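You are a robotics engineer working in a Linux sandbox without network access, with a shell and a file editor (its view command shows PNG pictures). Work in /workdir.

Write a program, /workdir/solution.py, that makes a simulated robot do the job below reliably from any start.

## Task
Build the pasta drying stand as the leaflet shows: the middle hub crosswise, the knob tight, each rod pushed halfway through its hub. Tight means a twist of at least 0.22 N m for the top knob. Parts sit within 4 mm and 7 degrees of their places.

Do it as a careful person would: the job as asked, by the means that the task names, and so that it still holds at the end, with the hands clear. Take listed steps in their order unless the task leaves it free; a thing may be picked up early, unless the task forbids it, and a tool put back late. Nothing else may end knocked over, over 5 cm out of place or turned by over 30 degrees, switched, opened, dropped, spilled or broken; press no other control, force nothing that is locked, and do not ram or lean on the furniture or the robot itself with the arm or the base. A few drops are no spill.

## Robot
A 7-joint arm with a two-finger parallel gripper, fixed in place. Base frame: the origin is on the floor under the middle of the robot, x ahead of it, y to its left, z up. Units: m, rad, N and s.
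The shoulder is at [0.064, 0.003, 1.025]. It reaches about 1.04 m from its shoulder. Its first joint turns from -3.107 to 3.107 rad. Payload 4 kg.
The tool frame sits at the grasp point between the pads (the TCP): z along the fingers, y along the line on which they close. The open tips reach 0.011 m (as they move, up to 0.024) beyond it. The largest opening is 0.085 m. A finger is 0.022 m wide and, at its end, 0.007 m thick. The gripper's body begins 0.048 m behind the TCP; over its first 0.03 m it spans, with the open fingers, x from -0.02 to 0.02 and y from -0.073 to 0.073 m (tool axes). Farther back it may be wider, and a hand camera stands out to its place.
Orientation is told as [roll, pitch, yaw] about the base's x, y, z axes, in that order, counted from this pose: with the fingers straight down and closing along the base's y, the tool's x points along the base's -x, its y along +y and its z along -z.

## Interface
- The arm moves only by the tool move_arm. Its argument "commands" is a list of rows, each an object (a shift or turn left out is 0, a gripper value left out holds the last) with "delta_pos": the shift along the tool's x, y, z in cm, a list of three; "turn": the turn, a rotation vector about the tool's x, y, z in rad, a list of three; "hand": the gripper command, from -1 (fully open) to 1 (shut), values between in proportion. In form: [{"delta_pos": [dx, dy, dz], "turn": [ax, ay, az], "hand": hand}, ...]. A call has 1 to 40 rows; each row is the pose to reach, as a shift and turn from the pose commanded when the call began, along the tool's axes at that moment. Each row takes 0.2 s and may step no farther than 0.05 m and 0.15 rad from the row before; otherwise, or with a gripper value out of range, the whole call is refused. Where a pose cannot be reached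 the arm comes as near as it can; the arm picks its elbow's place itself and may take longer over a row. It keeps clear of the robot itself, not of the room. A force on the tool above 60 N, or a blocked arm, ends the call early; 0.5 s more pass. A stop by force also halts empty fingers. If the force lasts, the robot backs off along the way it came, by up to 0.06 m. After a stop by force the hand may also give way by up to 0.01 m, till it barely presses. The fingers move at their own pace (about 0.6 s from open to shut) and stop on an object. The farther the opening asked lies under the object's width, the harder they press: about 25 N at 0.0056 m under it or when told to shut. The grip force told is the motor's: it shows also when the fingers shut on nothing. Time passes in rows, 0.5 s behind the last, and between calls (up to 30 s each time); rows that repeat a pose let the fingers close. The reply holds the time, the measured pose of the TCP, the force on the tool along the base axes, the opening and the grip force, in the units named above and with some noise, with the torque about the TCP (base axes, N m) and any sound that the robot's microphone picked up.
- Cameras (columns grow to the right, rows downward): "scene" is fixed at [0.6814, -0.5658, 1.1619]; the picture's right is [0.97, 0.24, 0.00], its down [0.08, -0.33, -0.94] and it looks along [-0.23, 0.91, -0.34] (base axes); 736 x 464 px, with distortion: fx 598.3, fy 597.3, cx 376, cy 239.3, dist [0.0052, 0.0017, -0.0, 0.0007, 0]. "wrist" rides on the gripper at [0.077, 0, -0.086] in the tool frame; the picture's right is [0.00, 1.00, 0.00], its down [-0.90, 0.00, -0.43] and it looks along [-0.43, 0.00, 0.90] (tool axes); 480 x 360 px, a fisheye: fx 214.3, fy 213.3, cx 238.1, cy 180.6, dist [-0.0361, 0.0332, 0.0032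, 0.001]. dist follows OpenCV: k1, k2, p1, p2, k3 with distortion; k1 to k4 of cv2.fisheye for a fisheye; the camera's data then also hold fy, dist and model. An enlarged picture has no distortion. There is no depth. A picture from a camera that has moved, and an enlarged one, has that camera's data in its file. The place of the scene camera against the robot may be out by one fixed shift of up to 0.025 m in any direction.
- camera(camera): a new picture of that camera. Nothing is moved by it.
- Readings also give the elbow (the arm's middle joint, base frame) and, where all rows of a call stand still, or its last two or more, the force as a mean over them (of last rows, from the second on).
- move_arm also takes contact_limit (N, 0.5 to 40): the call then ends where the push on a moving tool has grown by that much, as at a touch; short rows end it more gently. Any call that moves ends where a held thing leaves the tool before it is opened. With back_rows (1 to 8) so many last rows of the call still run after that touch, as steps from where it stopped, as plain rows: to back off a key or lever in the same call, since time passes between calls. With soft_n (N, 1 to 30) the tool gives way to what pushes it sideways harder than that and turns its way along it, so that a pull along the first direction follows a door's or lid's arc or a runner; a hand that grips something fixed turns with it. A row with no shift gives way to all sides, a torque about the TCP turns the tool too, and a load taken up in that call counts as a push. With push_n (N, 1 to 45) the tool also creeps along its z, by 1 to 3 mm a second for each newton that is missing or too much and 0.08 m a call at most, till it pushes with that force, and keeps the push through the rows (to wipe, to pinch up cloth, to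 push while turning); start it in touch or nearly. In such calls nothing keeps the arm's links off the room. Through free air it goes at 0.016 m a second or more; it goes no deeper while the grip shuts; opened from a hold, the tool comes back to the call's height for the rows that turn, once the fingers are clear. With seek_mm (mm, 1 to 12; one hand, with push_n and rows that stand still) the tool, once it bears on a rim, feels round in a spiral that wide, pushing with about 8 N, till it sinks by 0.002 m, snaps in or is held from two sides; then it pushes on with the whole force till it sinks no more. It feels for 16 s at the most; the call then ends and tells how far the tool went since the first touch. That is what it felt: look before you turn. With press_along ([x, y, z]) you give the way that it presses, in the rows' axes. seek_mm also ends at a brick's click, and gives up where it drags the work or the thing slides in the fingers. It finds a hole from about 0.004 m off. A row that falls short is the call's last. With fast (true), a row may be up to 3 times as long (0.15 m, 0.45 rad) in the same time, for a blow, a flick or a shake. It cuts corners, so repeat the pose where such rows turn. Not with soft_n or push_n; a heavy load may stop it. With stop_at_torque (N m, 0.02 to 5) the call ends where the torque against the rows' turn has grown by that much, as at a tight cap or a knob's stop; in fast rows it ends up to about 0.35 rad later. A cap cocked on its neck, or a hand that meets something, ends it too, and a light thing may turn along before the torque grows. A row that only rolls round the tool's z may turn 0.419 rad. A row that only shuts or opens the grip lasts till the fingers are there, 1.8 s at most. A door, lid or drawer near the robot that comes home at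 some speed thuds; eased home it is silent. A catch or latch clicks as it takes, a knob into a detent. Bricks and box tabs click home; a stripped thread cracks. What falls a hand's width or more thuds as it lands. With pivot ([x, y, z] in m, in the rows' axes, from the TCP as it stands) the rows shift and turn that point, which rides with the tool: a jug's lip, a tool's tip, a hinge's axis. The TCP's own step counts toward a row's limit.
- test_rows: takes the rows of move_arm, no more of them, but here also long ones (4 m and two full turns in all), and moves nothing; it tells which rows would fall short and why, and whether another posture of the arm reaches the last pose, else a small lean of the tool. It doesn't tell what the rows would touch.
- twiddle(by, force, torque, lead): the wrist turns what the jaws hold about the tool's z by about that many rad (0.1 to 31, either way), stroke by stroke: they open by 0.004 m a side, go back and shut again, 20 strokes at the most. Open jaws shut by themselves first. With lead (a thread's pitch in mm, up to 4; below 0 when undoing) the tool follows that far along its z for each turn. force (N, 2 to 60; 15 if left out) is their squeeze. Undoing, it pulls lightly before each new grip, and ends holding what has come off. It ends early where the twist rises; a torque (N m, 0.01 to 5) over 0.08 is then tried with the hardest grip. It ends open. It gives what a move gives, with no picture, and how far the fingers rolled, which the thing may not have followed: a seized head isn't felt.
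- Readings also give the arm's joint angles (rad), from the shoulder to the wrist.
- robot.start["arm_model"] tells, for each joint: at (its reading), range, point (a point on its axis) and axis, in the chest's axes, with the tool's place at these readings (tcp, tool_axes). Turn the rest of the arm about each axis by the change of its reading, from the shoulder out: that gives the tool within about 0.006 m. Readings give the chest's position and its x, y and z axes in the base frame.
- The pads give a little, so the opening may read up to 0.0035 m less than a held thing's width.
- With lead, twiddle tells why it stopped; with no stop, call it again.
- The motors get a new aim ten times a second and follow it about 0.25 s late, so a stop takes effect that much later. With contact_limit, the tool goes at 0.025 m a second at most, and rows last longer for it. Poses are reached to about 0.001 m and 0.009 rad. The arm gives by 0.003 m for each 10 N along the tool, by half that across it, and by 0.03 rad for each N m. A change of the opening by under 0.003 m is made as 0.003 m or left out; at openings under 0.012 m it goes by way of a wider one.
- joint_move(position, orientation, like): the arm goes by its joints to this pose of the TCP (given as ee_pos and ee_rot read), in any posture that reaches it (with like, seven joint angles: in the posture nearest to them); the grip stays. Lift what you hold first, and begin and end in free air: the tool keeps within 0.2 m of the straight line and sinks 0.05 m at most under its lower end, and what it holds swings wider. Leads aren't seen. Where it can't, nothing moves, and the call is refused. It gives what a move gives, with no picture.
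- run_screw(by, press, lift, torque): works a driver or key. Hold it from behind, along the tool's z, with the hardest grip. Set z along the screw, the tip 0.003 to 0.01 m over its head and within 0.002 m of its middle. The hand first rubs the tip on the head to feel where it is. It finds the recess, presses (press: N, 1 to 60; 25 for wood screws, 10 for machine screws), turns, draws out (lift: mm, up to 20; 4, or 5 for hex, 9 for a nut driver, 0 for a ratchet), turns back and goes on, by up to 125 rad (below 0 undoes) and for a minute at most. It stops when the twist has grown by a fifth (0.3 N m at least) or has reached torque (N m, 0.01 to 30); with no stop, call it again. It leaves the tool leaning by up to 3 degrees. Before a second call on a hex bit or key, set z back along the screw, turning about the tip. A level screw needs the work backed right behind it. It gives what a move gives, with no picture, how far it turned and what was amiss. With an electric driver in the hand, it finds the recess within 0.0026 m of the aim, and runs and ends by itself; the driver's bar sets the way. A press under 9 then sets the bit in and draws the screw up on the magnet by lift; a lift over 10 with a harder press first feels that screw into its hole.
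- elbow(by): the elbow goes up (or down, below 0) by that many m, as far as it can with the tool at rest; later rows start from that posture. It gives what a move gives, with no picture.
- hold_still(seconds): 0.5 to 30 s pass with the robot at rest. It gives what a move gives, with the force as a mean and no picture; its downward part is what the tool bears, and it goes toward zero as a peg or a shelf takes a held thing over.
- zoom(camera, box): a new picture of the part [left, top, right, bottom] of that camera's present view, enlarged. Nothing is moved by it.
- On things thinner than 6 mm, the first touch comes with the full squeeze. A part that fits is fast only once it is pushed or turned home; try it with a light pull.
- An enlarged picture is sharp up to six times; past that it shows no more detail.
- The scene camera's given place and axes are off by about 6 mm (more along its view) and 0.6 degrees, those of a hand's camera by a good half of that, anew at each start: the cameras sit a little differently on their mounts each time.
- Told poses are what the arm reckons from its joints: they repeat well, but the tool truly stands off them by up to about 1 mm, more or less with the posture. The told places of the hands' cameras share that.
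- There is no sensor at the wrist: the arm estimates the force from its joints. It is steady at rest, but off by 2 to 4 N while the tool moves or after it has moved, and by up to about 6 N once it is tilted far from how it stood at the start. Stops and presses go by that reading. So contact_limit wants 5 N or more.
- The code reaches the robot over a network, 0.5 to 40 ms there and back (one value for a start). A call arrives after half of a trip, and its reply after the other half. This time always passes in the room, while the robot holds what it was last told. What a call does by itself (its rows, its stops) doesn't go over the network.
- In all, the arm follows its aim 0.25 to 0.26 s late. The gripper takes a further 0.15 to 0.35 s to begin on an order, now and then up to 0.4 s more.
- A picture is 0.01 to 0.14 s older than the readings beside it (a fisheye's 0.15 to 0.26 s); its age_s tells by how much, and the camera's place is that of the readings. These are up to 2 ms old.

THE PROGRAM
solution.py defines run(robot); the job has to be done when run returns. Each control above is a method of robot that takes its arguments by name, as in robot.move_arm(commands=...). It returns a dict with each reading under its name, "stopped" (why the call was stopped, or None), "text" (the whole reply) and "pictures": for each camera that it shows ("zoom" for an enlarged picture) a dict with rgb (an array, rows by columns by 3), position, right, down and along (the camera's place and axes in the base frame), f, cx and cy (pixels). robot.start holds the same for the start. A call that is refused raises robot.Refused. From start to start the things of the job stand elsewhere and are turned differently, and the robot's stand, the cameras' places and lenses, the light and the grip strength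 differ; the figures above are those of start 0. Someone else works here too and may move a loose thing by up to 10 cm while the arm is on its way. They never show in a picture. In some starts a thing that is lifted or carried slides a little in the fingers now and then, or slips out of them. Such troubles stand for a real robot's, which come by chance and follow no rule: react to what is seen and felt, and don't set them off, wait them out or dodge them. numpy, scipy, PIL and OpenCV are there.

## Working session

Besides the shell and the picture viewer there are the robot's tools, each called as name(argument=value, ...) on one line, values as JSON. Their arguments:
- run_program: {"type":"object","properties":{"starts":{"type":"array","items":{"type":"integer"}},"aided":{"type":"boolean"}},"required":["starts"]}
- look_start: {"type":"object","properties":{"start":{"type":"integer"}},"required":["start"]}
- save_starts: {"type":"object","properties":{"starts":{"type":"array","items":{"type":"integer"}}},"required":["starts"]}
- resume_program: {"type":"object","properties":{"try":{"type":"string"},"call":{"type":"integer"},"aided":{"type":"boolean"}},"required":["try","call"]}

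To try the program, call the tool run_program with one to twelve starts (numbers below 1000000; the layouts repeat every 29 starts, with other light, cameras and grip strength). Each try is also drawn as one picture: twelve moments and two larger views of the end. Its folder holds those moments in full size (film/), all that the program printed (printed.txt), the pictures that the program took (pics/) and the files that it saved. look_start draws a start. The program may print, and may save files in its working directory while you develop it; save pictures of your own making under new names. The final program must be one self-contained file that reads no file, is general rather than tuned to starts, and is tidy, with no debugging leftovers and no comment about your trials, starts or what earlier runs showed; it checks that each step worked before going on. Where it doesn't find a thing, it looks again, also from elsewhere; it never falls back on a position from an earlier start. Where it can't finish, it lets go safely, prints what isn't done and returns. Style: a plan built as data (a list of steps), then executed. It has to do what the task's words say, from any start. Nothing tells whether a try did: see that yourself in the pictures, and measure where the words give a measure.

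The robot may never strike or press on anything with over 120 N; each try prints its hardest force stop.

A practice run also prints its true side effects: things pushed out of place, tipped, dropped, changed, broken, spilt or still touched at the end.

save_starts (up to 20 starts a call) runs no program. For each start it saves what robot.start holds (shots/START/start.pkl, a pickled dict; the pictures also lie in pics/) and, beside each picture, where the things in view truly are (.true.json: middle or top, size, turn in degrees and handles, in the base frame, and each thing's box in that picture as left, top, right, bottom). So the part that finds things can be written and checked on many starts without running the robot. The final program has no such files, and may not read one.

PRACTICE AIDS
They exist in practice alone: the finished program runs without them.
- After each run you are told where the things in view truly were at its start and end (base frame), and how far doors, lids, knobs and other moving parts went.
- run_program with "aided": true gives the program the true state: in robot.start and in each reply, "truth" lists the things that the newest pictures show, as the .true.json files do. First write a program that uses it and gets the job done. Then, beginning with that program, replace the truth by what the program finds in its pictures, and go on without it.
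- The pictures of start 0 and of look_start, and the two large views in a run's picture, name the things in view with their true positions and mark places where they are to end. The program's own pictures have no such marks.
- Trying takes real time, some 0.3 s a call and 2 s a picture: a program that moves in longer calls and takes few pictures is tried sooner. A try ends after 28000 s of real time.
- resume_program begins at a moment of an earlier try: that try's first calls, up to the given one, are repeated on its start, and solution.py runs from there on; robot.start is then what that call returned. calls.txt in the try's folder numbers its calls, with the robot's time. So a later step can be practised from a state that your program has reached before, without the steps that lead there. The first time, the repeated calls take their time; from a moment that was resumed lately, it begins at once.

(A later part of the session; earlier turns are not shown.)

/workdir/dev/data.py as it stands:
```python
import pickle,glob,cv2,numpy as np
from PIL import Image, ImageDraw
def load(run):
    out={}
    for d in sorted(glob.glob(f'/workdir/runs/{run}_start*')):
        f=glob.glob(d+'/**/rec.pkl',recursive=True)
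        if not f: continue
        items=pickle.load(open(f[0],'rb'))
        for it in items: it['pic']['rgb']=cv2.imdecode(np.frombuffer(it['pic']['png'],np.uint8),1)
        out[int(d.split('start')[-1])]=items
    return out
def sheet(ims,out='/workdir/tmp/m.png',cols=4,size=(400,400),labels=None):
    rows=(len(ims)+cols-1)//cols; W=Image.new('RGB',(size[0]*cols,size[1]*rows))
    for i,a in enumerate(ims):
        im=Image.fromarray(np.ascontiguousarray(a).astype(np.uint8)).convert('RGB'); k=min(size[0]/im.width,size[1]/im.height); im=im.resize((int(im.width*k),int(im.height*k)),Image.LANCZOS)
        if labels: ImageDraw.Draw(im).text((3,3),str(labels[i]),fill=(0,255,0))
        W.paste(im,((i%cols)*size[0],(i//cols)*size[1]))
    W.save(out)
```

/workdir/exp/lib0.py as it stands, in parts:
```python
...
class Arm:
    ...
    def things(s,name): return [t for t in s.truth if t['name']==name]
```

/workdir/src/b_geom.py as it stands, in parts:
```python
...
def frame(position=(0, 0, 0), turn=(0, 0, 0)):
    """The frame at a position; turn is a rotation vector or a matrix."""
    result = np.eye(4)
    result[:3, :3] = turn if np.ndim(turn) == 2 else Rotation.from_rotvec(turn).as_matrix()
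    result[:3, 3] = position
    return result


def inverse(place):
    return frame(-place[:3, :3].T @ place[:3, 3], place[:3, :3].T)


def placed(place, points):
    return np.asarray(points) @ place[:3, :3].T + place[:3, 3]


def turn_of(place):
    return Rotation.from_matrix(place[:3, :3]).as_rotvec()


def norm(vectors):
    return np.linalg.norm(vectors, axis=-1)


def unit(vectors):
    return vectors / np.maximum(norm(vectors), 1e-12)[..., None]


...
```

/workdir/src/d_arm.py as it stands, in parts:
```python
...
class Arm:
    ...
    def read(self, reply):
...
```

View /workdir/tmp/m.png

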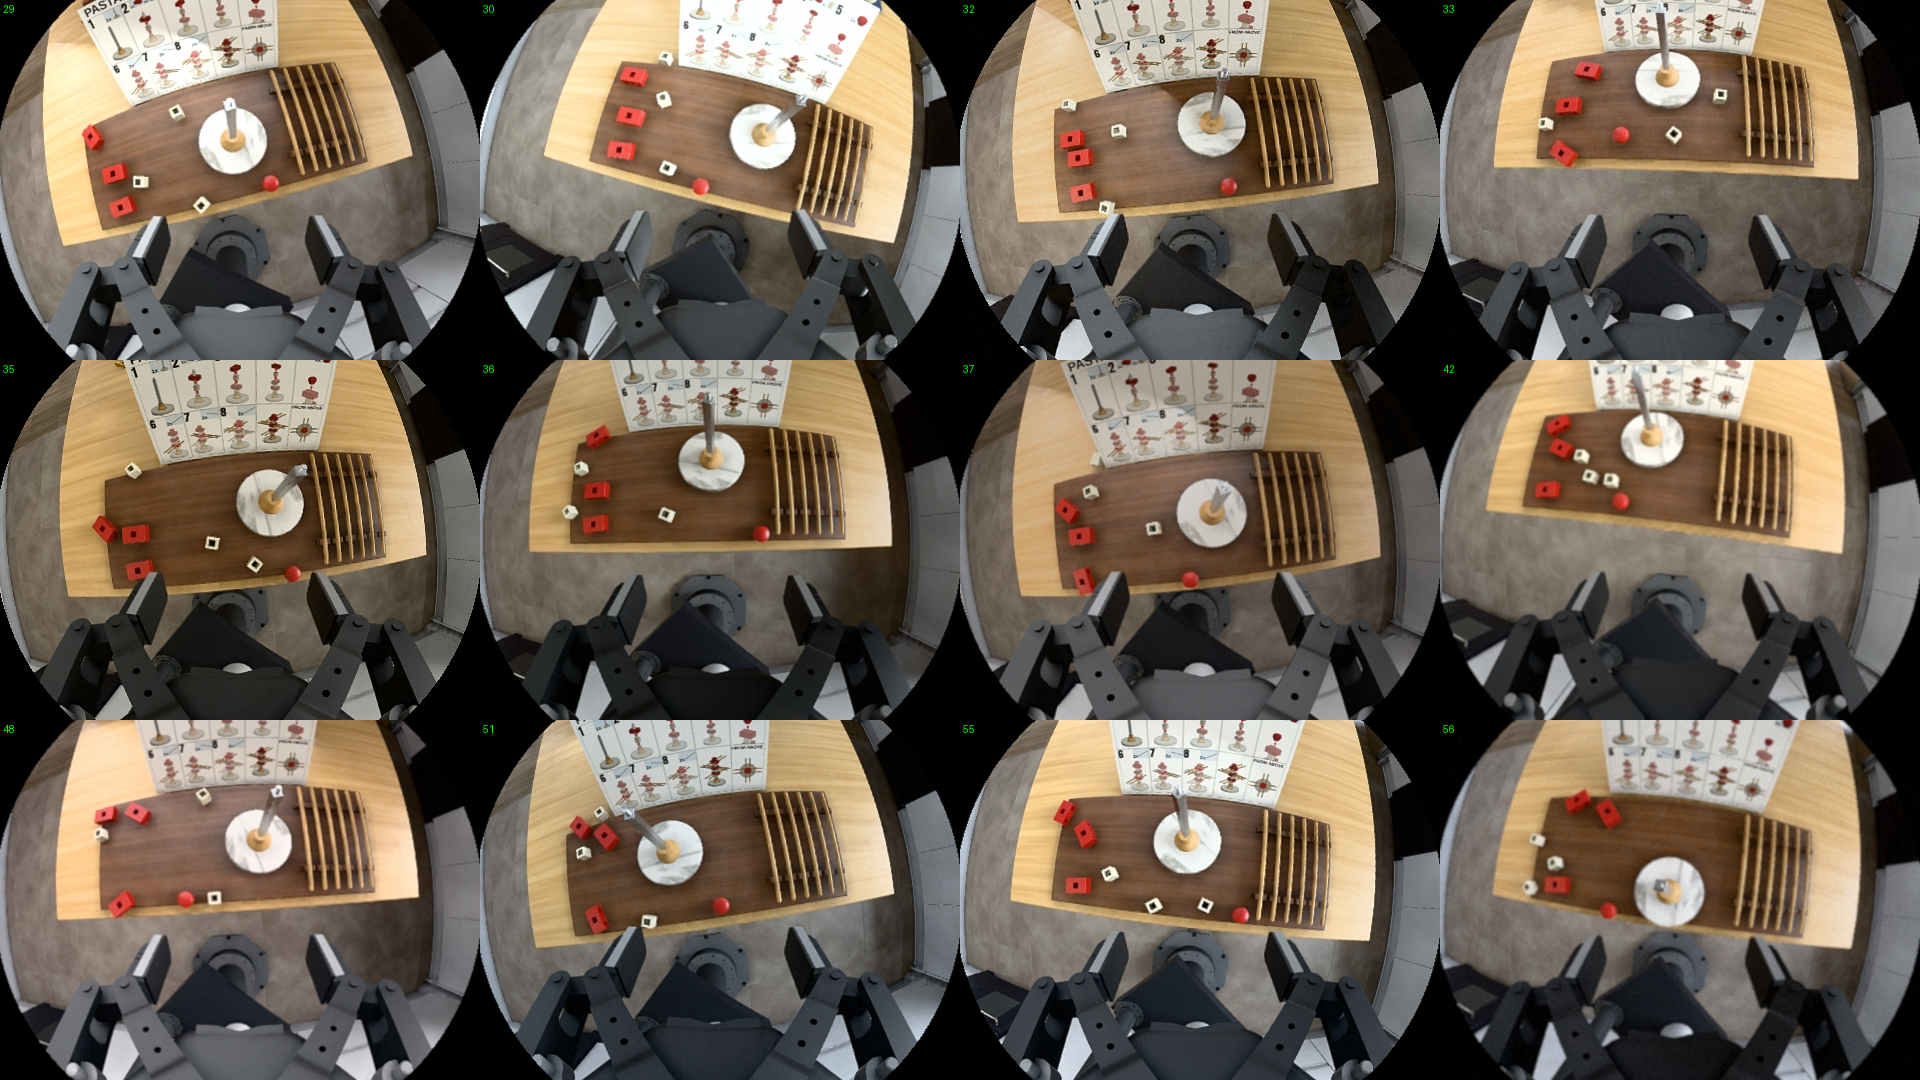

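```bash
cd /workdir && python3 - <<'E'
import sys; sys.path.insert(0,'dev')
from data import *
D=load('012')
ims=[];lab=[]
for s in (29,37,48):
    its=[it for it in D[s] if it['tag'] in ('foot0','cal disc','cal top')]
    for i in (0,1,2,4,6,10): ims.append(its[i]['pic']['rgb']); lab.append(f"{s} {its[i]['tag']}")
its=[it for it in D[37] if it['tag'].startswith('far')]
for it in its[:6]: ims.append(it['pic']['rgb']); lab.append(it['tag'])
sheet(ims,cols=6,size=(320,320),labels=lab)
E
```

```text
(no output)
```

View /workdir/tmp/m.png

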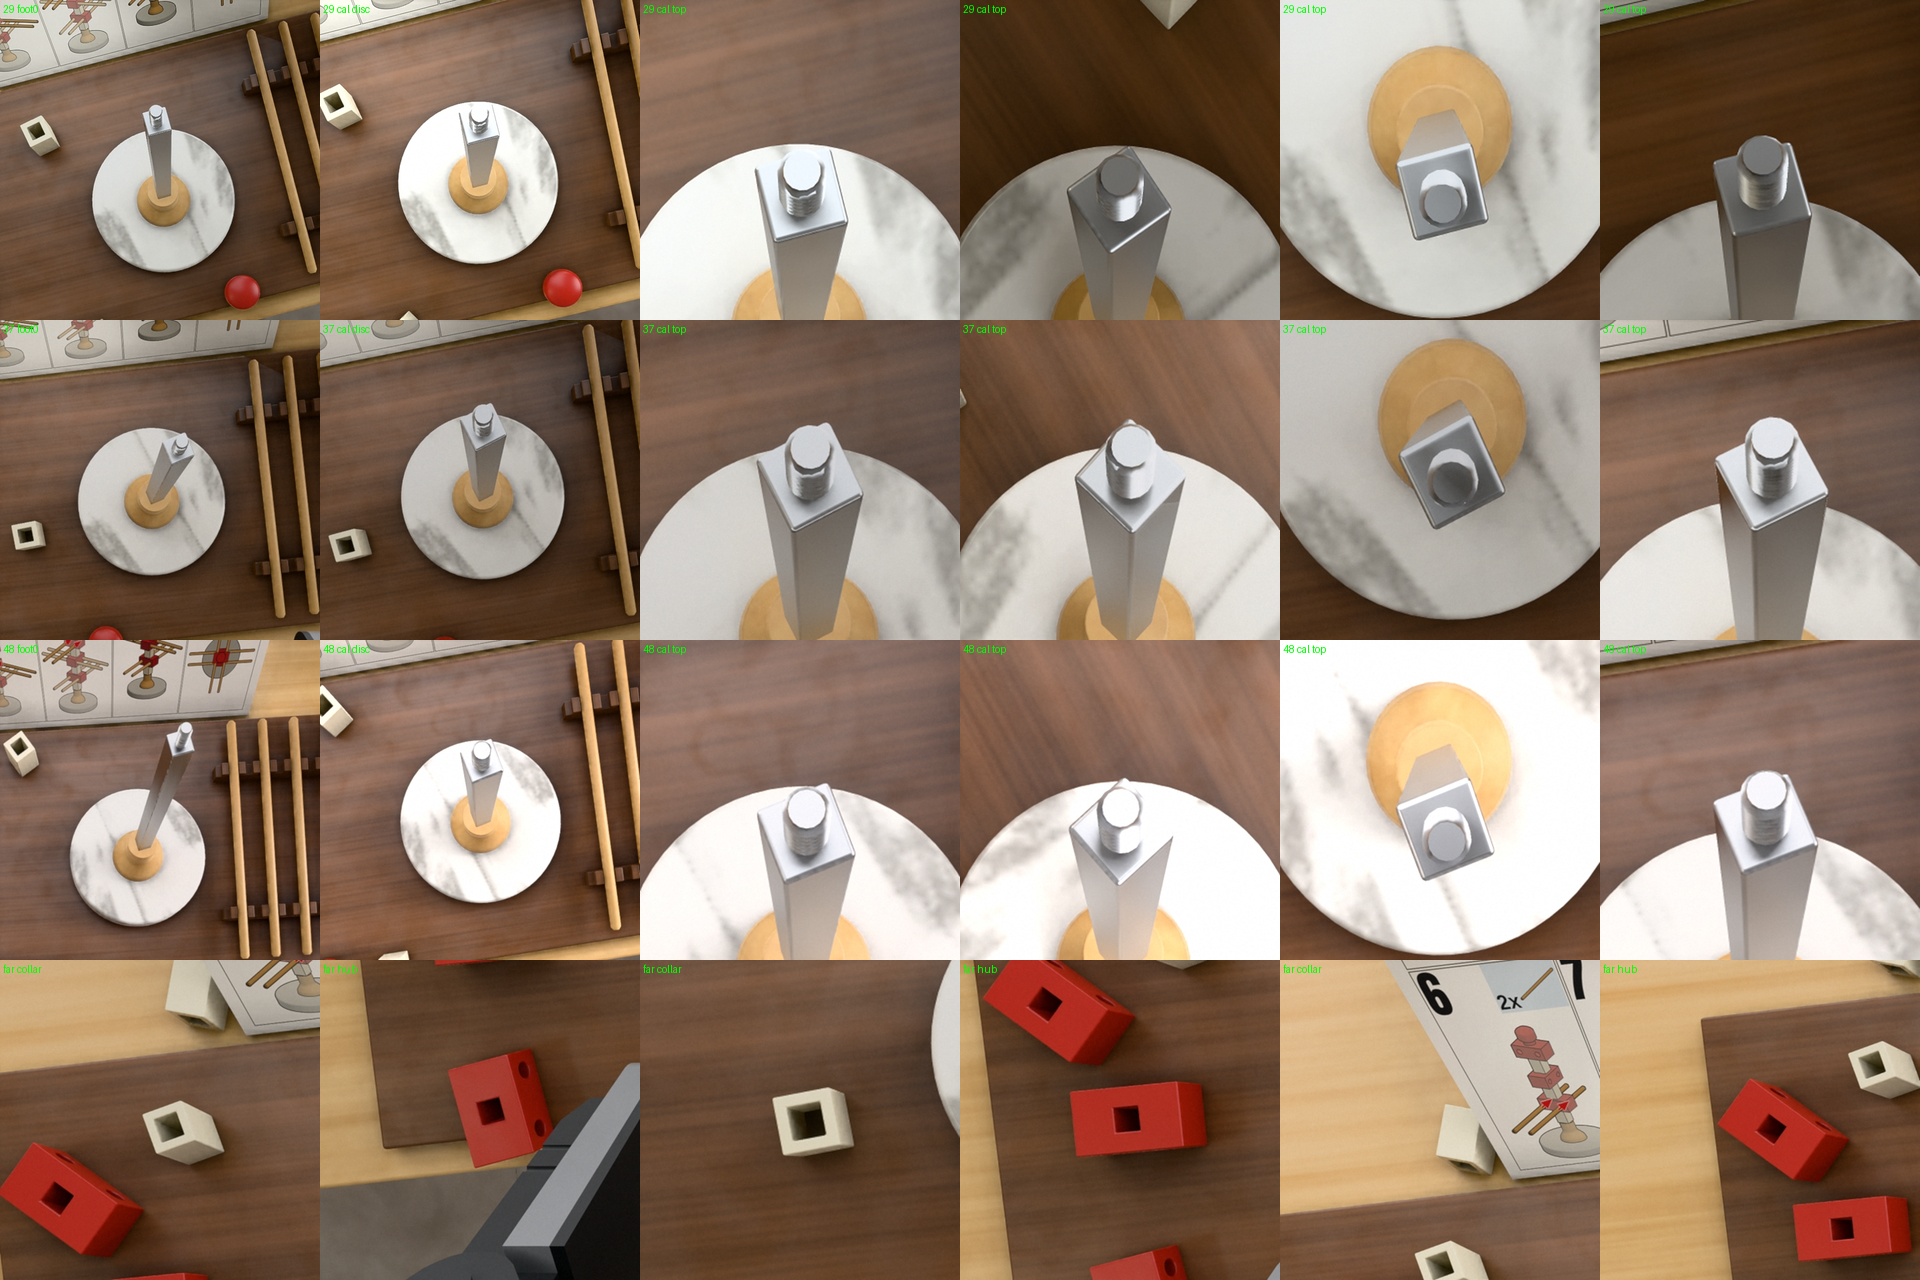

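```bash
cd /workdir && python3 - <<'E'
import sys; sys.path.insert(0,'dev')
from data import *
D=load('012')
ims=[]
for s in (29,32,37,48):
    a=D[s][0]['pic']['rgb'].astype(np.float32)[:260]+8
    R,G,B=a.transpose(2,0,1)
    red=np.log(R/G)-0.6*np.abs(np.log(G/B))
    white=np.log(B/R)*0.5+np.log(G/R)
    ims+= [a-8, np.clip(red*255/1.2,0,255), np.clip(np.min(a,2),0,255), np.clip(200+white*400,0,255)]
sheet(ims,cols=4,size=(480,260))
E
```

```text
(no output)
```

View /workdir/tmp/m.png

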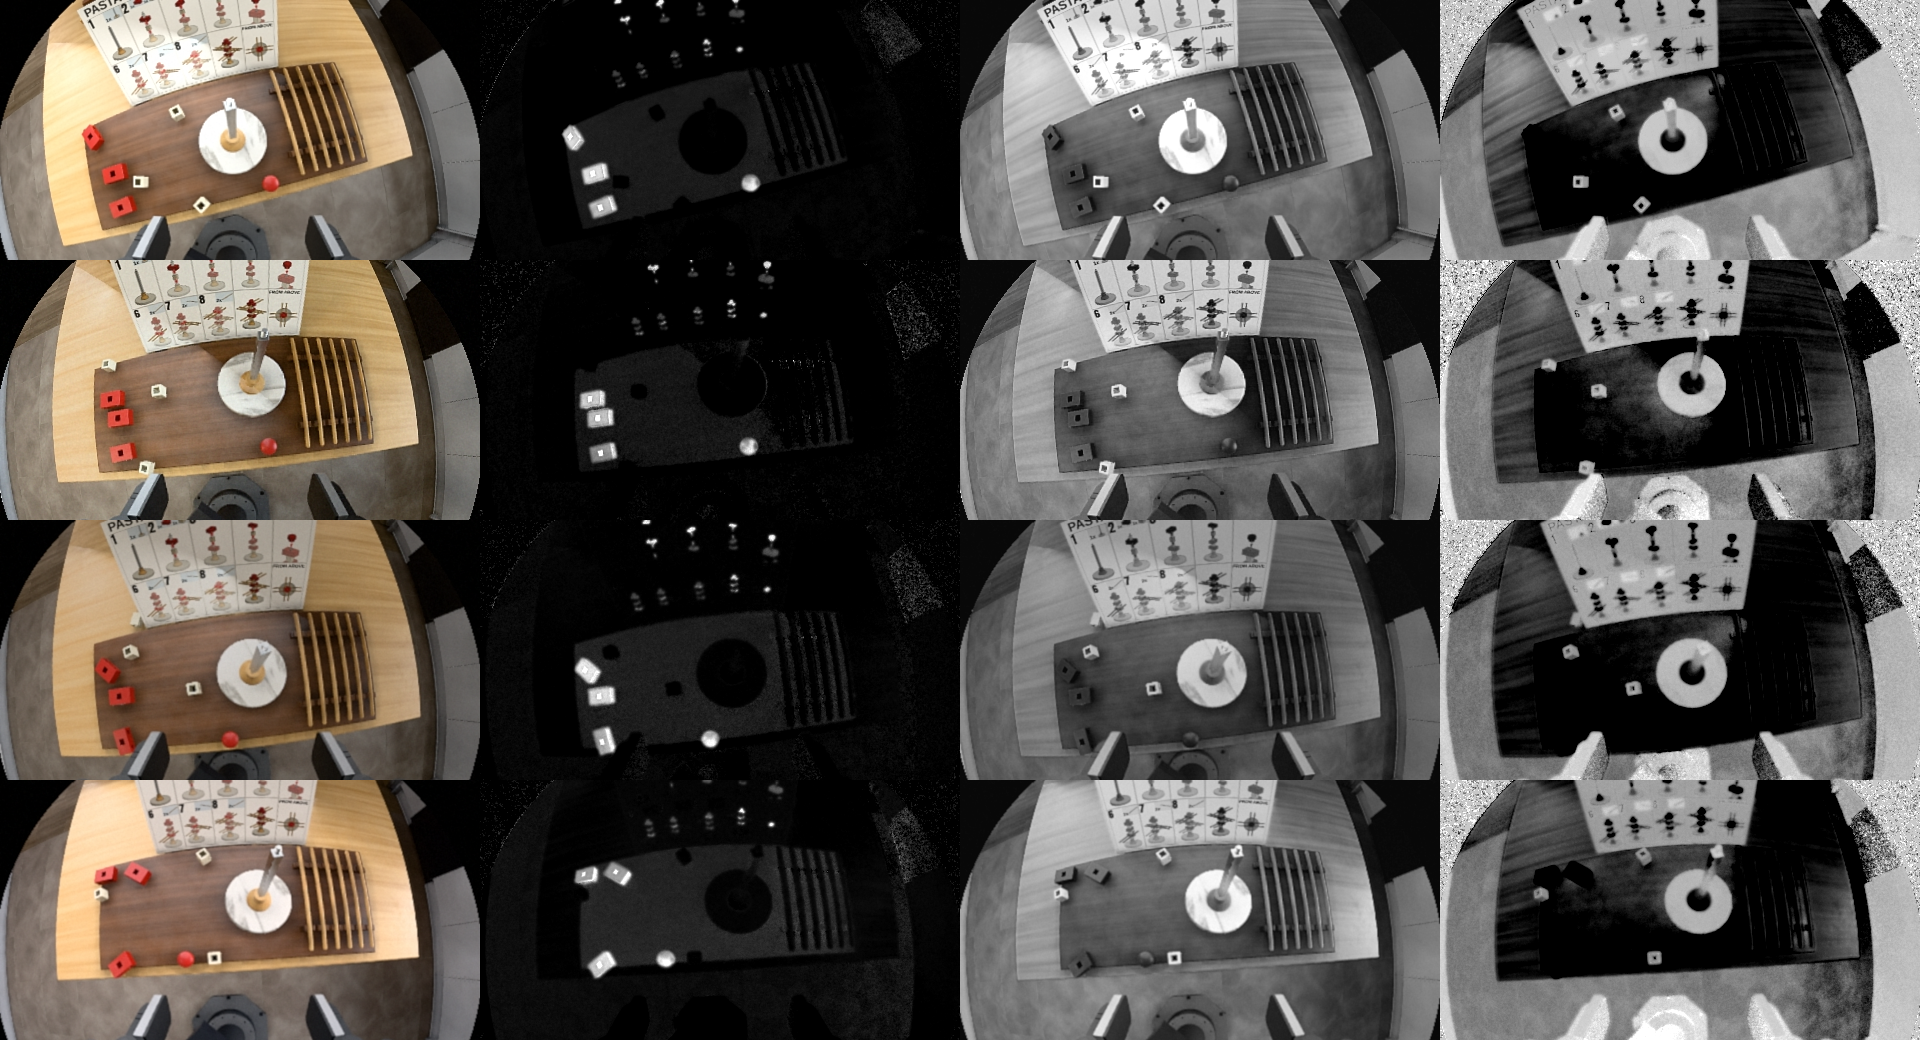

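```bash
cd /workdir && cat > src/c_shapes.py <<'E'

# ---------------------------------------------------------------- shapes

def circle(radius, z=0.0, count=48):
    angles = np.linspace(0, 2 * np.pi, count, endpoint=False)
    radius = radius / np.cos(np.pi / count) ** 0.5
    return np.c_[radius * np.cos(angles), radius * np.sin(angles), np.full(count, z)]


def square(side, z):
    return np.array([[1, 1, 0], [-1, 1, 0], [-1, -1, 0], [1, -1, 0]]) * side / 2 + z * Z


def both_faces(loop, normal):
    """A mark on one face, and its mirror image on the opposite face."""
    return [(loop, normal), (loop * (1 - 2 * np.abs(normal)), -normal)]


class Solid:
    """The convex hull of points, grown by a fillet. Marks are loops drawn on its faces."""

    def __init__(self, points, fillet=0.0, marks=(), colour=None, is_round=False):
        self.points, self.fillet, self.marks = np.array(points, float), fillet, marks
        self.colour, self.is_round = colour, is_round
        low, high = self.points.min(0), self.points.max(0)
        self.middle, self.half = (low + high) / 2, (high - low) / 2

    def distance(self, points):
        """The signed distance from its bounding box, or cylinder if it is round."""
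        offset = np.abs(points - self.middle)
        if self.is_round:
            beyond = np.stack([norm(offset[..., :2]), offset[..., 2]], -1) - self.half[1:]
        else:
            beyond = offset - self.half
        return norm(np.maximum(beyond, 0)) + np.minimum(beyond.max(-1), 0) - self.fillet

    def rim(self, eye):
        """The loop of points that bounds it as seen from the eye."""
        rays = self.points - eye
        axis = unit(unit(rays).mean(0))
        right = unit(np.cross(axis, np.eye(3)[np.argmin(np.abs(axis))]))
        flat = rays @ np.c_[right, np.cross(axis, right)] / np.maximum(rays @ axis, 1e-3)[:, None]
        return self.points[cv2.convexHull(flat.astype(np.float32), returnPoints=False)[:, 0]]

    def hides(self, points, eye, margin):
        rim = self.rim(eye)
        outward = unit(np.cross(np.roll(rim, -1, 0) - rim, rim - eye))
        sight = unit(points - eye)
        inside = (sight @ outward.T).max(1) * norm(self.middle - eye) < self.fillet + margin
        return inside & (self.distance(points - 1e-4 * sight) < self.distance(points))


def block(size, middle=(0, 0, 0), fillet=0.0, **looks):
    corners = np.array(list(itertools.product((-1, 1), repeat=3)))
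    return Solid(corners * (np.array(size) / 2 - fillet) + middle, fillet, **looks)


def turned(profile, **looks):
    """A solid about the z axis, from pairs of height and radius."""
    return Solid(np.vstack([circle(radius, z) for z, radius in profile]), is_round=True, **looks)


class Thing:
    """One of the SHAPES at a place."""

    def __init__(self, kind, place):
        self.kind, self.place, self.solids = kind, place, SHAPES[kind]

    @property
    def position(self):
        return self.place[:3, 3]

    def distance(self, points):
        local = placed(inverse(self.place), points)
        return np.min([solid.distance(local) for solid in self.solids], axis=0)

    def hides(self, points, eye, margin=0.001):
        local = inverse(self.place)
        return np.any([solid.hides(placed(local, points), placed(local, eye), margin)
                       for solid in self.solids], axis=0)


SIZE = {"collar": np.array([0.026, 0.026, 0.036]), "hub": np.array([0.066, 0.040, 0.028]),
        "knob": np.array([0.038, 0.038, 0.034]), "rod": np.array([0.010, 0.010, 0.280])}
BORE = 0.015
SOCKET_TOP, POST_TOP, STUD_TOP = 0.070, 0.261, 0.276
HOLE_OFFSET = 0.020
ROD_HOLES = [mark for x in (-HOLE_OFFSET, HOLE_OFFSET) for mark in both_faces(
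    circle(0.0057)[:, [0, 2, 1]] + [x, SIZE["hub"][1] / 2, 0], Y)]
SHAPES = {
    "foot": [turned([(0.002, 0.080), (0.020, 0.080), (0.022, 0.078)], colour="pale"),
             turned([(0.022, 0.028), (0.026, 0.028), (SOCKET_TOP, 0.016)]),
             block((0.014, 0.014, POST_TOP - SOCKET_TOP), (0, 0, (POST_TOP + SOCKET_TOP) / 2),
                   0.0005, marks=[(square(0.0136, POST_TOP), Z)]),
             turned([(POST_TOP, 0.004), (STUD_TOP - 0.001, 0.004), (STUD_TOP, 0.0033)])],
    "collar": [block(SIZE["collar"], fillet=0.0007, colour="pale",
                     marks=both_faces(square(BORE, SIZE["collar"][2] / 2), Z))],
    "hub": [block(SIZE["hub"], fillet=0.0007, colour="red",
                  marks=both_faces(square(BORE, SIZE["hub"][2] / 2), Z) + ROD_HOLES)],
    "knob": [turned([(-0.017, 0.012), (-0.005, 0.0185), (0.002, 0.019), (0.009, 0.018),
                     (0.014, 0.013), (0.017, 0.004)], colour="red")],
    "rod": [turned([(-0.14, 0.003), (-0.136, 0.005), (0.136, 0.005), (0.14, 0.003)])],
}


def hand_balls(width):
    """Balls that fill the hand at an opening: middles in the tool frame, and radii."""
    tip = 0.024 - 0.057 * (1 - np.sqrt(1 - (width / 0.114 - 0.09) ** 2))
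    face = width / 2
    finger = [(x, face + 0.0035, tip - back, 0.0036)
              for x in (-0.008, 0, 0.008) for back in (0.003, 0.009, 0.015)]
    knuckle, joint = np.array([face + 0.0235, tip - 0.051]), np.array([0.058, -0.063 - 0.28 * width])
    for x in (-0.005, 0.005):
        finger += [(x, face + 0.0065, tip - back, 0.0066) for back in (0.024, 0.034)]
        finger += [(2 * x, face + 0.012, tip - 0.044, 0.009)]
        finger += [(x, *at, 0.009) for at in np.linspace(knuckle, joint, 4)]
    palm = [(x, y, z, 0.013) for x in (-0.009, 0.009) for y in (0, 0.018, 0.036)
            for z in (-0.061, -0.08)]
    box = [(-0.047, 0.008, z, 0.013) for z in (-0.085, -0.103)]
    cameras = [(0.081, 0.004, -0.096, 0.021), (0.055, 0.004, -0.115, 0.018)]
    cameras += [(0.072, y, -0.148, 0.018) for y in (0.01, 0.032)]
    half = np.array(finger + palm + box + cameras)
    wrist = [(0, 0, z, 0.041 if z > -0.14 else 0.05) for z in np.linspace(-0.115, -0.31, 7)]
    balls = np.r_[half, half * [1, -1, 1, 1], wrist]
    return balls[:, :3], balls[:, 3]

E
cat > src/e_vision.py <<'E'

# ---------------------------------------------------------------- fitting shapes to pictures

class Lens:
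    """Maps points in a camera's own frame to pixels, and pixels back to rays."""

    def __init__(self, picture):
        self.size = np.array(picture["rgb"].shape[1::-1])
        self.focal = np.array([picture["f"], picture.get("fy", picture["f"])])
        self.centre = np.array([picture["cx"], picture["cy"]])
        self.angles = np.linspace(0, 1.45, 2000)
        self.radii = np.tan(self.angles)
        if picture.get("model") == "fisheye":
            self.radii = self.angles * np.polyval([*picture["dist"][::-1], 1], self.angles ** 2)

    def pixels(self, points):
        angle = np.arctan2(norm(points[..., :2]), points[..., 2])
        radius = np.interp(angle, self.angles, self.radii)
        return unit(points[..., :2]) * radius[..., None] * self.focal + self.centre

    def rays(self, pixels):
        flat = (pixels - self.centre) / self.focal
        angle = np.interp(norm(flat), self.radii, self.angles)[..., None]
        return np.concatenate([unit(flat) * np.sin(angle), np.cos(angle)], -1)


def sample(image, pixels):
    """The image's values at a two-dimensional array of pixels."""
    return cv2.remap(image, pixels.astype(np.float32), None, cv2.INTER_LINEAR,
                     borderMode=cv2.BORDER_REPLICATE)


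def blur(image, sigma):
    return cv2.GaussianBlur(image, (0, 0), sigma)


class View:
    """A picture of the hand camera, with the tool's place and opening when it was taken."""

    def __init__(self, picture, tool, mount, width):
        self.lens, self.tool, self.mount, self.width = Lens(picture), tool, mount, width
        self.rgb = blur(picture["rgb"].astype(np.float32), 0.7)
        red, green, blue = np.log(blur(self.rgb, 0.7) + 8).transpose(2, 0, 1)
        self.tints = {"red": red - green - 0.6 * np.abs(green - blue),
                      "pale": 1.3 * green + 0.5 * blue - 1.5 * red, "light": green}

    @property
    def place(self):
        return self.tool @ self.mount

    @property
    def eye(self):
        return self.place[:3, 3]

    def pixels(self, points):
        return self.lens.pixels(placed(inverse(self.place), points))

    def on_level(self, pixels, height):
        """The points at a height that these pixels show."""
        rays = self.lens.rays(pixels) @ self.place[:3, :3].T
        return self.eye + rays * (height - self.eye[2]) / np.minimum(rays[..., 2:], -0.05)

    def shows(self, points, others=()):
        """Which points lie in the picture, and behind neither the hand nor other things."""
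        pixels = self.pixels(points)
        seen = ((pixels > 2) & (pixels < self.lens.size - 3)).all(-1)
        seen &= (placed(inverse(self.place), points)[:, 2] > 0.35 * norm(points - self.eye))
        middles, radii = hand_balls(self.width)
        ahead = norm(middles - self.mount[:3, 3]) > 0.045
        middles, radii = placed(self.tool, middles[ahead]) - self.eye, radii[ahead]
        depth = np.clip(unit(points - self.eye) @ middles.T, 0, norm(points - self.eye)[:, None])
        reached = unit(points - self.eye) @ middles.T
        miss = norm(middles) ** 2 - 2 * depth * reached + depth ** 2
        seen &= (miss > (radii + 0.001) ** 2).all(1)
        for other in others:
            seen &= ~other.hides(points, self.eye)
        return seen


def trace(loop, eye, spacing):
    """Evenly spaced points on a loop as the eye sees it, and its normals there."""
    ends = np.roll(loop, -1, 0)
    lengths = norm(np.cross(ends - loop, unit(loop + ends - 2 * eye))) / norm((loop + ends) / 2 - eye)
    marks = np.r_[0, np.cumsum(lengths)]
    at = np.arange(spacing / 2, marks[-1], spacing)
    leg = np.searchsorted(marks, at) - 1
    share = ((at - marks[leg]) / lengths[leg])[:, None]
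    points = loop[leg] + share * (ends - loop)[leg]
    return points, unit(np.cross((ends - loop)[leg], points - eye))


class Outline:
    """Points on the edges of a thing that a view should show."""

    def __init__(self, thing, view, others=(), spacing=5):
        eye = placed(inverse(thing.place), view.eye)
        spacing = spacing / view.lens.focal[0]
        points, normals, colours = [], [], []
        for solid in thing.solids:
            loops = [(solid.rim(eye), solid.fillet, solid.colour)]
            loops += [(loop, 0, None) for loop, face in solid.marks if face @ unit(eye - loop[0]) > 0.3]
            for loop, fillet, colour in loops:
                at, normal = trace(loop, eye, spacing)
                free = np.ones(len(at), bool)
                for other in thing.solids:
                    if other is not solid:
                        free &= ~other.hides(at, eye, 0.0005)
                points.append((at + fillet * normal)[free])
                normals.append(normal[free])
                colours += [colour] * free.sum()
        points, normals = np.vstack(points), np.vstack(normals)
        seen = view.shows(placed(thing.place, points), others)
        self.view, self.points, self.colours = view, points[seen], np.array(colours, object)[seen]
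        self.pixels = view.pixels(placed(thing.place, self.points))
        self.normals = unit(view.pixels(placed(thing.place, self.points + 1e-4 * normals[seen]))
                            - self.pixels)

    def match(self, reach):
        """Finds the likeliest edge across each point, within reach (pixels)."""
        steps = np.arange(-int(2 * reach) - 3, int(2 * reach) + 4)
        across = self.pixels[:, None] + steps[:, None] * self.normals[:, None]
        aside = (self.normals @ [[0, 1.5], [-1.5, 0]])[:, None]
        strips = [sample(self.view.rgb, across + side * aside) for side in (-1, 0, 1)]
        colours = np.mean(strips, axis=0)
        strength = np.maximum(norm(np.gradient(colours, axis=1)) - norm(strips[2] - strips[0]) / 3, 0)
        appeal = np.sqrt(strength) * np.exp(-0.5 * (steps / reach) ** 2)
        for colour in set(self.colours) - {None}:
            mine = self.colours == colour
            tint = sample(self.view.tints[colour], across[mine])
            drop = np.roll(tint, 2, 1) - np.roll(tint, -2, 1)
            appeal[mine] *= np.clip(drop / 0.2, 0.25, 1)
        peaks = (strength >= np.roll(strength, 1, 1)) & (strength > np.roll(strength, -1, 1))
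        best = 2 + np.argmax((appeal * peaks)[:, 2:-2], axis=1)
        before, top, after = (strength[np.arange(len(best)), best + step] for step in (-1, 0, 1))
        shift = np.clip(0.5 * (before - after) / np.minimum(before - 2 * top + after, -1e-6), -1, 1)
        self.offsets = steps[best] + shift
        self.weights = np.clip((top - 1.5) / 4, 0, 1)
        return self

    def misses(self, place, mount):
        pixels = self.view.lens.pixels(placed(inverse(self.view.tool @ mount) @ place, self.points))
        return np.sum((pixels - self.pixels) * self.normals, axis=1) - self.offsets


def nudged(place, change, axes):
    """A place, shifted along the axes and turned about them at its own origin."""
    turn = Rotation.from_rotvec(axes @ change[3:]).as_matrix()
    return frame(place[:3, 3] + axes @ change[:3], turn @ place[:3, :3])


def fit(thing, views, spread, others=(), axes=np.eye(3), reach=0.004, mount_spread=np.zeros(6)):
    """Moves a thing till its outline lies on the edges in the views; tells how much of it does.

    spread tells how far it may shift along the axes and turn about them. With mount_spread,
    the camera's place on the hand is adjusted too.
    """
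    spread = np.r_[spread, mount_spread]
    free = np.flatnonzero(spread)
    first, mount, change = thing.place, views[0].mount, np.zeros(12)

    def places(change):
        return nudged(first, change[:6], axes), nudged(mount, change[6:], np.eye(3))

    for narrowing in (1, 0.7, 0.5, 0.3, 0.15, 0.08, 0, 0):
        outlines = [Outline(thing, view, others) for view in views]
        outlines = [outline for outline in outlines if len(outline.points) > 10]
        if not outlines:
            return 0.0
        windows = []
        for outline in outlines:
            depth = np.median(norm(placed(thing.place, outline.points) - outline.view.eye))
            window = np.clip(narrowing * reach * outline.view.lens.focal[0] / depth, 2, 40)
            windows.append(np.full(len(outline.match(window).points), window))
        trust = np.concatenate([outline.weights for outline in outlines])

        def misses(change):
            return np.concatenate([outline.misses(*places(change)) for outline in outlines])

        miss = misses(change)
        slopes = np.transpose([(misses(change + 1e-3 * spread * np.eye(12)[i]) - miss) / 1e-3
                               for i in free])
        step, tolerance = np.zeros(len(free)), np.concatenate(windows) / 2
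        for _ in range(6):
            weights = trust / (1 + ((miss + slopes @ step) / tolerance) ** 2) ** 2 / (10 * tolerance ** 2)
            step = np.linalg.solve(slopes.T * weights @ slopes + np.eye(len(free)),
                                   -slopes.T * weights @ miss - change[free] / spread[free])
        change[free] += step * spread[free]
        thing.place, new_mount = places(change)
        for view in views:
            view.mount = new_mount
    return float(np.mean(trust * np.exp(-0.5 * (misses(change) / 1.5) ** 2)))

E
cat > dev/lib.py <<'E'
import sys,glob; sys.path.insert(0,'/workdir/dev')
from data import *
import time
exec(''.join(open(f).read() for f in sorted(glob.glob('/workdir/src/[a-z]_*.py'))))
np.set_printoptions(precision=2,suppress=True,linewidth=200)
MOUNT0=frame((0.077,0,-0.086),Rotation.from_matrix(np.array([[0,1,0],[-.9028,0,-.43],[-.43,0,.9028]]).T).as_matrix())
def mkview(it,mount=MOUNT0,told='tcp'):
    p=it['pic']
    tool=it['place'] if told=='tcp' else frame(p['position'],Rotation.from_matrix(np.c_[p['right'],p['down'],p['along']]).as_matrix())@inverse(MOUNT0)
    return View(p,tool,mount,it['width'])
def draw(view,things,others=(),k=1):
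    im=cv2.resize(np.clip(view.rgb,0,255).astype(np.uint8),None,fx=k,fy=k,interpolation=cv2.INTER_CUBIC)
    for t in things:
        o=Outline(t,view,others)
        if len(o.points)==0: continue
        o.match(2)
        for p,w,d in zip(o.pixels,o.weights,o.offsets):
            cv2.circle(im,tuple(np.round(((p+.5)*k-.5)*16).astype(int).tolist()),16,(0,255,0) if w>.5 and abs(d)<1.2 else (0,0,255),-1,cv2.LINE_AA,4)
    return im
NAMES={'marble foot':'foot','collar':'collar','hub':'hub','top knob':'knob','drying rod':'rod'}
def true_things(truth,kind=None):
    out=[]
    for t in truth:
        k=NAMES.get(t['name'])
        if k is None or (kind and k!=kind): continue
        c=np.array(t['centre'],float); R=Rotation.from_euler('ZX',[t['yaw'],t['tilt']],degrees=True).as_matrix()
        if k=='foot': c[2]-=0.138
        out.append(Thing(k,frame(c,R)))
    return out
E
cat > tmp/t1.py <<'E'
exec(open('/workdir/dev/lib.py').read())
D=load('012'); ims=[]
for s,its in D.items():
  for told in ('tcp','cam'):
    f0=true_things(its[0]['truth'],'foot')[0]; f=Thing('foot',f0.place.copy())
    V=[mkview(it,told=told) for it in its if it['tag'].startswith('cal')]
    t=time.time()
    sc=fit(f,V,[.01,.01,.01,0,0,.1],reach=0.006,mount_spread=[.004]*3+[.007]*3)
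    sc=fit(f,V,[.01,.01,.01,0,0,.1],reach=0.001,mount_spread=[.004]*3+[.007]*3)
    m=V[0].mount; per=[]
    for i in range(0,len(V),2):
        g=Thing('foot',f.place.copy()); fit(g,V[i:i+2],[.003,.003,.003,0,0,.1],reach=0.002); per.append((g.position-f.position)*1000)
    print(s,told,'%.2f'%sc,'err',(f.position-f0.position)*1000,'%.1f'%np.degrees(turn_of(inverse(f0.place)@f.place)[2]),'mount',(m[:3,3]-MOUNT0[:3,3])*1000,turn_of(m@inverse(MOUNT0))*1000,'view sd',np.std(per,0),'%.1fs'%(time.time()-t))
  if s in(29,48): ims+=[draw(V[i],[f]) for i in (0,1,3,5)]
sheet(ims,cols=4,size=(480,480))
E
python3 tmp/t1.py
```

```text
29 tcp 0.78 err [ 0.13 -0.31 -1.34] -0.6 mount [ 2.58 -0.62 -3.18] [-7.14  3.71  1.73] view sd [0.16 0.18 0.33] 1.3s
29 cam 0.76 err [ 0.4   0.49 -0.18] -0.2 mount [ 2.22 -0.74 -3.95] [-8.17  5.09  4.18] view sd [0.16 0.11 0.47] 1.3s
30 tcp 0.78 err [ 0.35 -0.11 -0.48] -0.4 mount [ 0.3  -1.01 -5.35] [-0.95 -0.77  9.15] view sd [0.06 0.12 0.36] 1.3s
30 cam 0.77 err [-0.13  1.16 -0.47] 0.3 mount [ 0.27 -1.15 -4.2 ] [-1.37 -0.72  7.19] view sd [0.08 0.07 0.17] 1.3s
32 tcp 0.76 err [-0.33 -0.69 -0.55] 0.3 mount [-1.05  1.41 -0.12] [ 3.17 -0.71  5.68] view sd [0.15 0.18 0.39] 1.3s
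32 cam 0.76 err [-0.4   0.83 -0.16] 0.5 mount [-1.29  1.28 -0.02] [4.19 0.48 3.03] view sd [0.1  0.11 0.35] 1.3s
33 tcp 0.75 err [ 0.09  1.09 -0.72] -0.0 mount [-1.45  0.06  2.24] [ 1.4   1.   -1.43] view sd [0.21 0.22 0.47] 1.3s
33 cam 0.76 err [ 0.92  0.67 -0.48] -0.3 mount [-1.32  0.03  2.52] [ 0.88  1.13 -1.49] view sd [0.09 0.09 0.15] 1.3s
35 tcp 0.75 err [-0.01  0.95 -0.73] -0.3 mount [-1.68 -0.16 -0.49] [-4.76  0.16 -2.87] view sd [0.15 0.27 0.18] 1.3s
35 cam 0.74 err [1.22 1.37 0.36] 0.1 mount [-1.12 -0.3  -0.98] [-5.63 -1.21 -2.2 ] view sd [0.21 0.13 0.18] 1.3s
36 tcp 0.76 err [-0.34  0.34 -1.41] 1.1 mount [ 0.38  0.74 -1.86] [-7.1   1.31 -3.61] view sd [0.12 0.14 0.24] 1.3s
36 cam 0.77 err [-1.46  0.37  0.3 ] 0.4 mount [ 1.1   1.04 -2.19] [-5.31  2.15 -7.69] view sd [0.11 0.14 0.27] 1.3s
37 tcp 0.77 err [-0.22  0.24 -1.58] 0.2 mount [-3.65 -1.36  2.08] [2.   0.35 3.21] view sd [0.1  0.14 0.19] 1.3s
37 cam 0.76 err [ 1.64  0.16 -0.59] -0.3 mount [-2.93 -1.    2.23] [ 4.02 -0.83  0.34] view sd [0.16 0.07 0.22] 1.3s
42 tcp 0.76 err [-0.33  0.02 -0.91] 0.3 mount [ 1.78  0.07 -6.27] [ -4.82   5.82 -10.34] view sd [0.14 0.13 0.25] 1.2s
42 cam 0.77 err [ 0.18 -2.03 -0.79] 0.1 mount [ 1.44  0.93 -6.15] [-3.6   7.02 -8.58] view sd [0.06 0.03 0.15] 1.2s
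48 tcp 0.77 err [-0.39 -0.87 -0.62] -0.0 mount [ 2.28 -0.82 -3.91] [-4.81 -0.6  -0.46] view sd [0.17 0.08 0.36] 1.2s
48 cam 0.75 err [-0.76 -0.29 -0.24] -0.6 mount [ 2.99 -0.61 -2.95] [-3.19 -2.2  -2.56] view sd [0.06 0.1  0.38] 1.2s
51 tcp 0.76 err [-0.46  0.23 -0.56] 0.5 mount [-3.57  1.3  -2.87] [-0.62 -1.37 -6.08] view sd [0.13 0.14 0.38] 1.2s
51 cam 0.76 err [-0.29  1.03  0.49] 0.4 mount [-3.85  1.61 -3.5 ] [-0.71 -1.73 -1.14] view sd [0.12 0.17 0.49] 1.2s
55 tcp 0.77 err [ 0.28  0.12 -0.94] -0.3 mount [ 0.53  1.17 -2.84] [-1.15 -3.99 -0.87] view sd [0.13 0.21 0.45] 1.2s
55 cam 0.78 err [ 1.03 -1.27  0.36] -0.9 mount [ 0.83  1.09 -3.2 ] [-1.87 -3.9   3.64] view sd [0.17 0.11 0.39] 1.2s
56 tcp 0.74 err [-0.56  0.13 -1.06] 0.1 mount [0.73 1.26 0.39] [ 2.15 -1.91 -5.31] view sd [0.07 0.16 0.35] 1.2s
56 cam 0.76 err [-0.83  1.09 -0.22] -0.1 mount [0.95 1.4  0.44] [ 2.87 -1.64 -5.8 ] view sd [0.09 0.08 0.26] 1.3s
```

View /workdir/tmp/m.png

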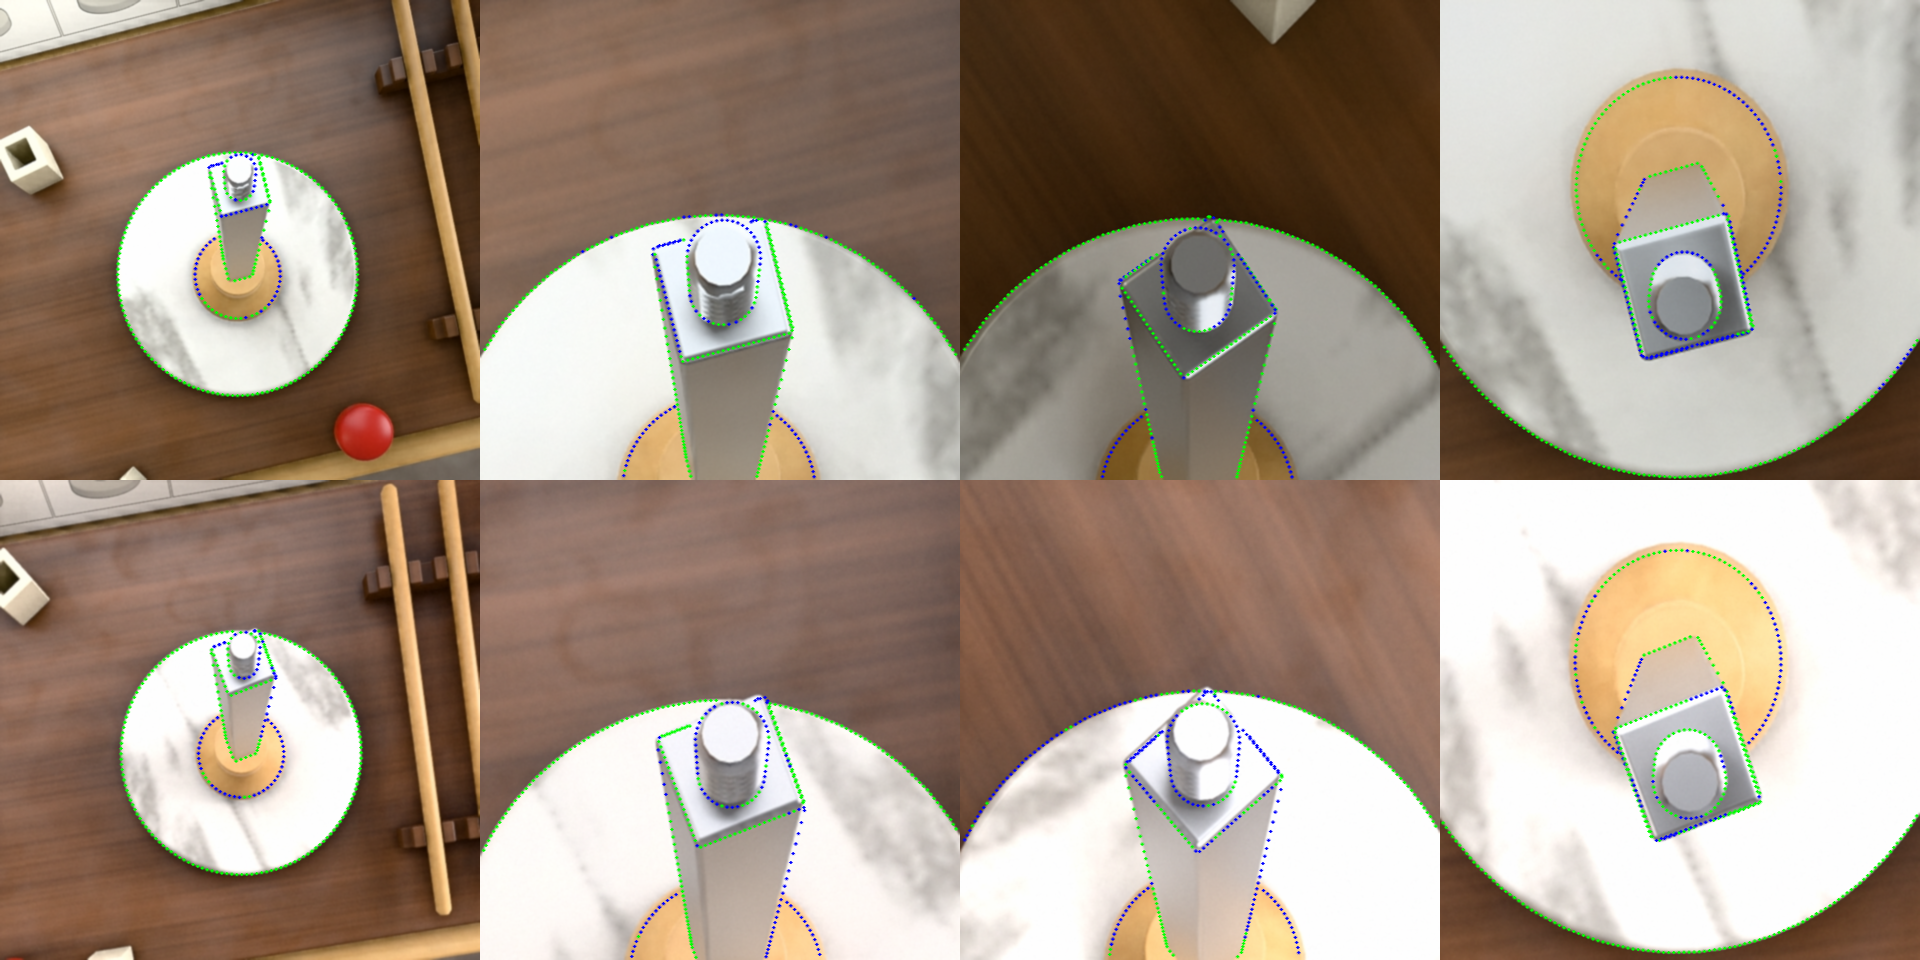

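```bash
cd /workdir && cat > tmp/t2.py <<'E'
exec(open('/workdir/dev/lib.py').read())
D=load('012')
def foot(p):
    return [turned([(0.002, p['R']), (p['H'], p['R'])], colour="pale"),
             turned([(0.022, p['sr']), (p['sh'], p['sr']), (SOCKET_TOP, 0.016)]),
             block((p['w'], p['w'], p['top'] - SOCKET_TOP), (0, 0, (p['top'] + SOCKET_TOP) / 2), p['fil'], marks=[(square(p['mk'], p['top']), Z)]),
             turned([(p['top'], p['st']), (p['stt'] - 0.001, p['st']), (p['stt'], p['st']-0.0007)])]
p=dict(R=.08,H=.021,sr=.030,sh=.026,w=.014,top=.261,fil=.0005,mk=.0136,st=.0037,stt=.276)
step=dict(R=.0002,H=.001,sr=.0003,sh=.002,w=.0001,top=.0005,fil=.0002,mk=.0002,st=.0001,stt=.0005)
S=[]
for s in (29,33,37,42,48,55):
    its=D[s]; f0=true_things(its[0]['truth'],'foot')[0]; V=[mkview(it) for it in its if it['tag'].startswith('cal')]
    SHAPES['foot']=foot(p); f=Thing('foot',f0.place.copy()); fit(f,V,[.01,.01,.01,0,0,.1],reach=0.006,mount_spread=[.004]*3+[.007]*3); S.append([f,V])
def score(p):
    SHAPES['foot']=foot(p); tot=[]
    for f,V in S:
        for v,pl in zip(V,f.pl):
            o=Outline(Thing('foot',pl),v).match(2.5); tot.append(np.mean(o.weights*np.exp(-.5*(o.offsets/1.0)**2)))
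    return np.mean(tot)
for rnd in range(3):
    SHAPES['foot']=foot(p); zs=[]
    for f,V in S:
        f.solids=SHAPES['foot']; fit(f,V,[.01,.01,.01,0,0,.1],reach=0.001,mount_spread=[.004]*3+[.007]*3); f.pl=[]; zs.append(f.position[2])
        for v in V:
            g=Thing('foot',f.place.copy()); fit(g,[v],[.0003,.0003,.0001,0,0,.003],reach=0.001); f.pl.append(g.place)
    best=score(p)
    for k in p:
        for sg in (1,-1):
            while True:
                q=dict(p); q[k]+=sg*step[k]; sc=score(q)
                if sc>best+1e-4 and q['fil']>=0: p,best=q,sc
                else: break
    print(round(best,3),{k:round(v*1000,2) for k,v in p.items()},np.array(zs)*1000,flush=True)
E
python3 tmp/t2.py
```

```text
0.771 {'R': 80.0, 'H': 21.0, 'sr': 29.7, 'sh': 26.0, 'w': 13.9, 'top': 261.0, 'fil': 0.5, 'mk': 13.8, 'st': 3.9, 'stt': 276.0} [749.74 749.99 748.94 749.93 750.51 749.95]
0.795 {'R': 80.0, 'H': 21.0, 'sr': 29.7, 'sh': 26.0, 'w': 13.9, 'top': 261.0, 'fil': 0.7, 'mk': 13.8, 'st': 3.9, 'stt': 276.0} [749.66 750.1  749.   750.17 750.55 749.85]
0.796 {'R': 80.0, 'H': 21.0, 'sr': 29.7, 'sh': 26.0, 'w': 13.9, 'top': 261.0, 'fil': 0.7, 'mk': 13.8, 'st': 3.9, 'stt': 276.0} [749.66 750.13 749.01 750.15 750.54 749.23]
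```

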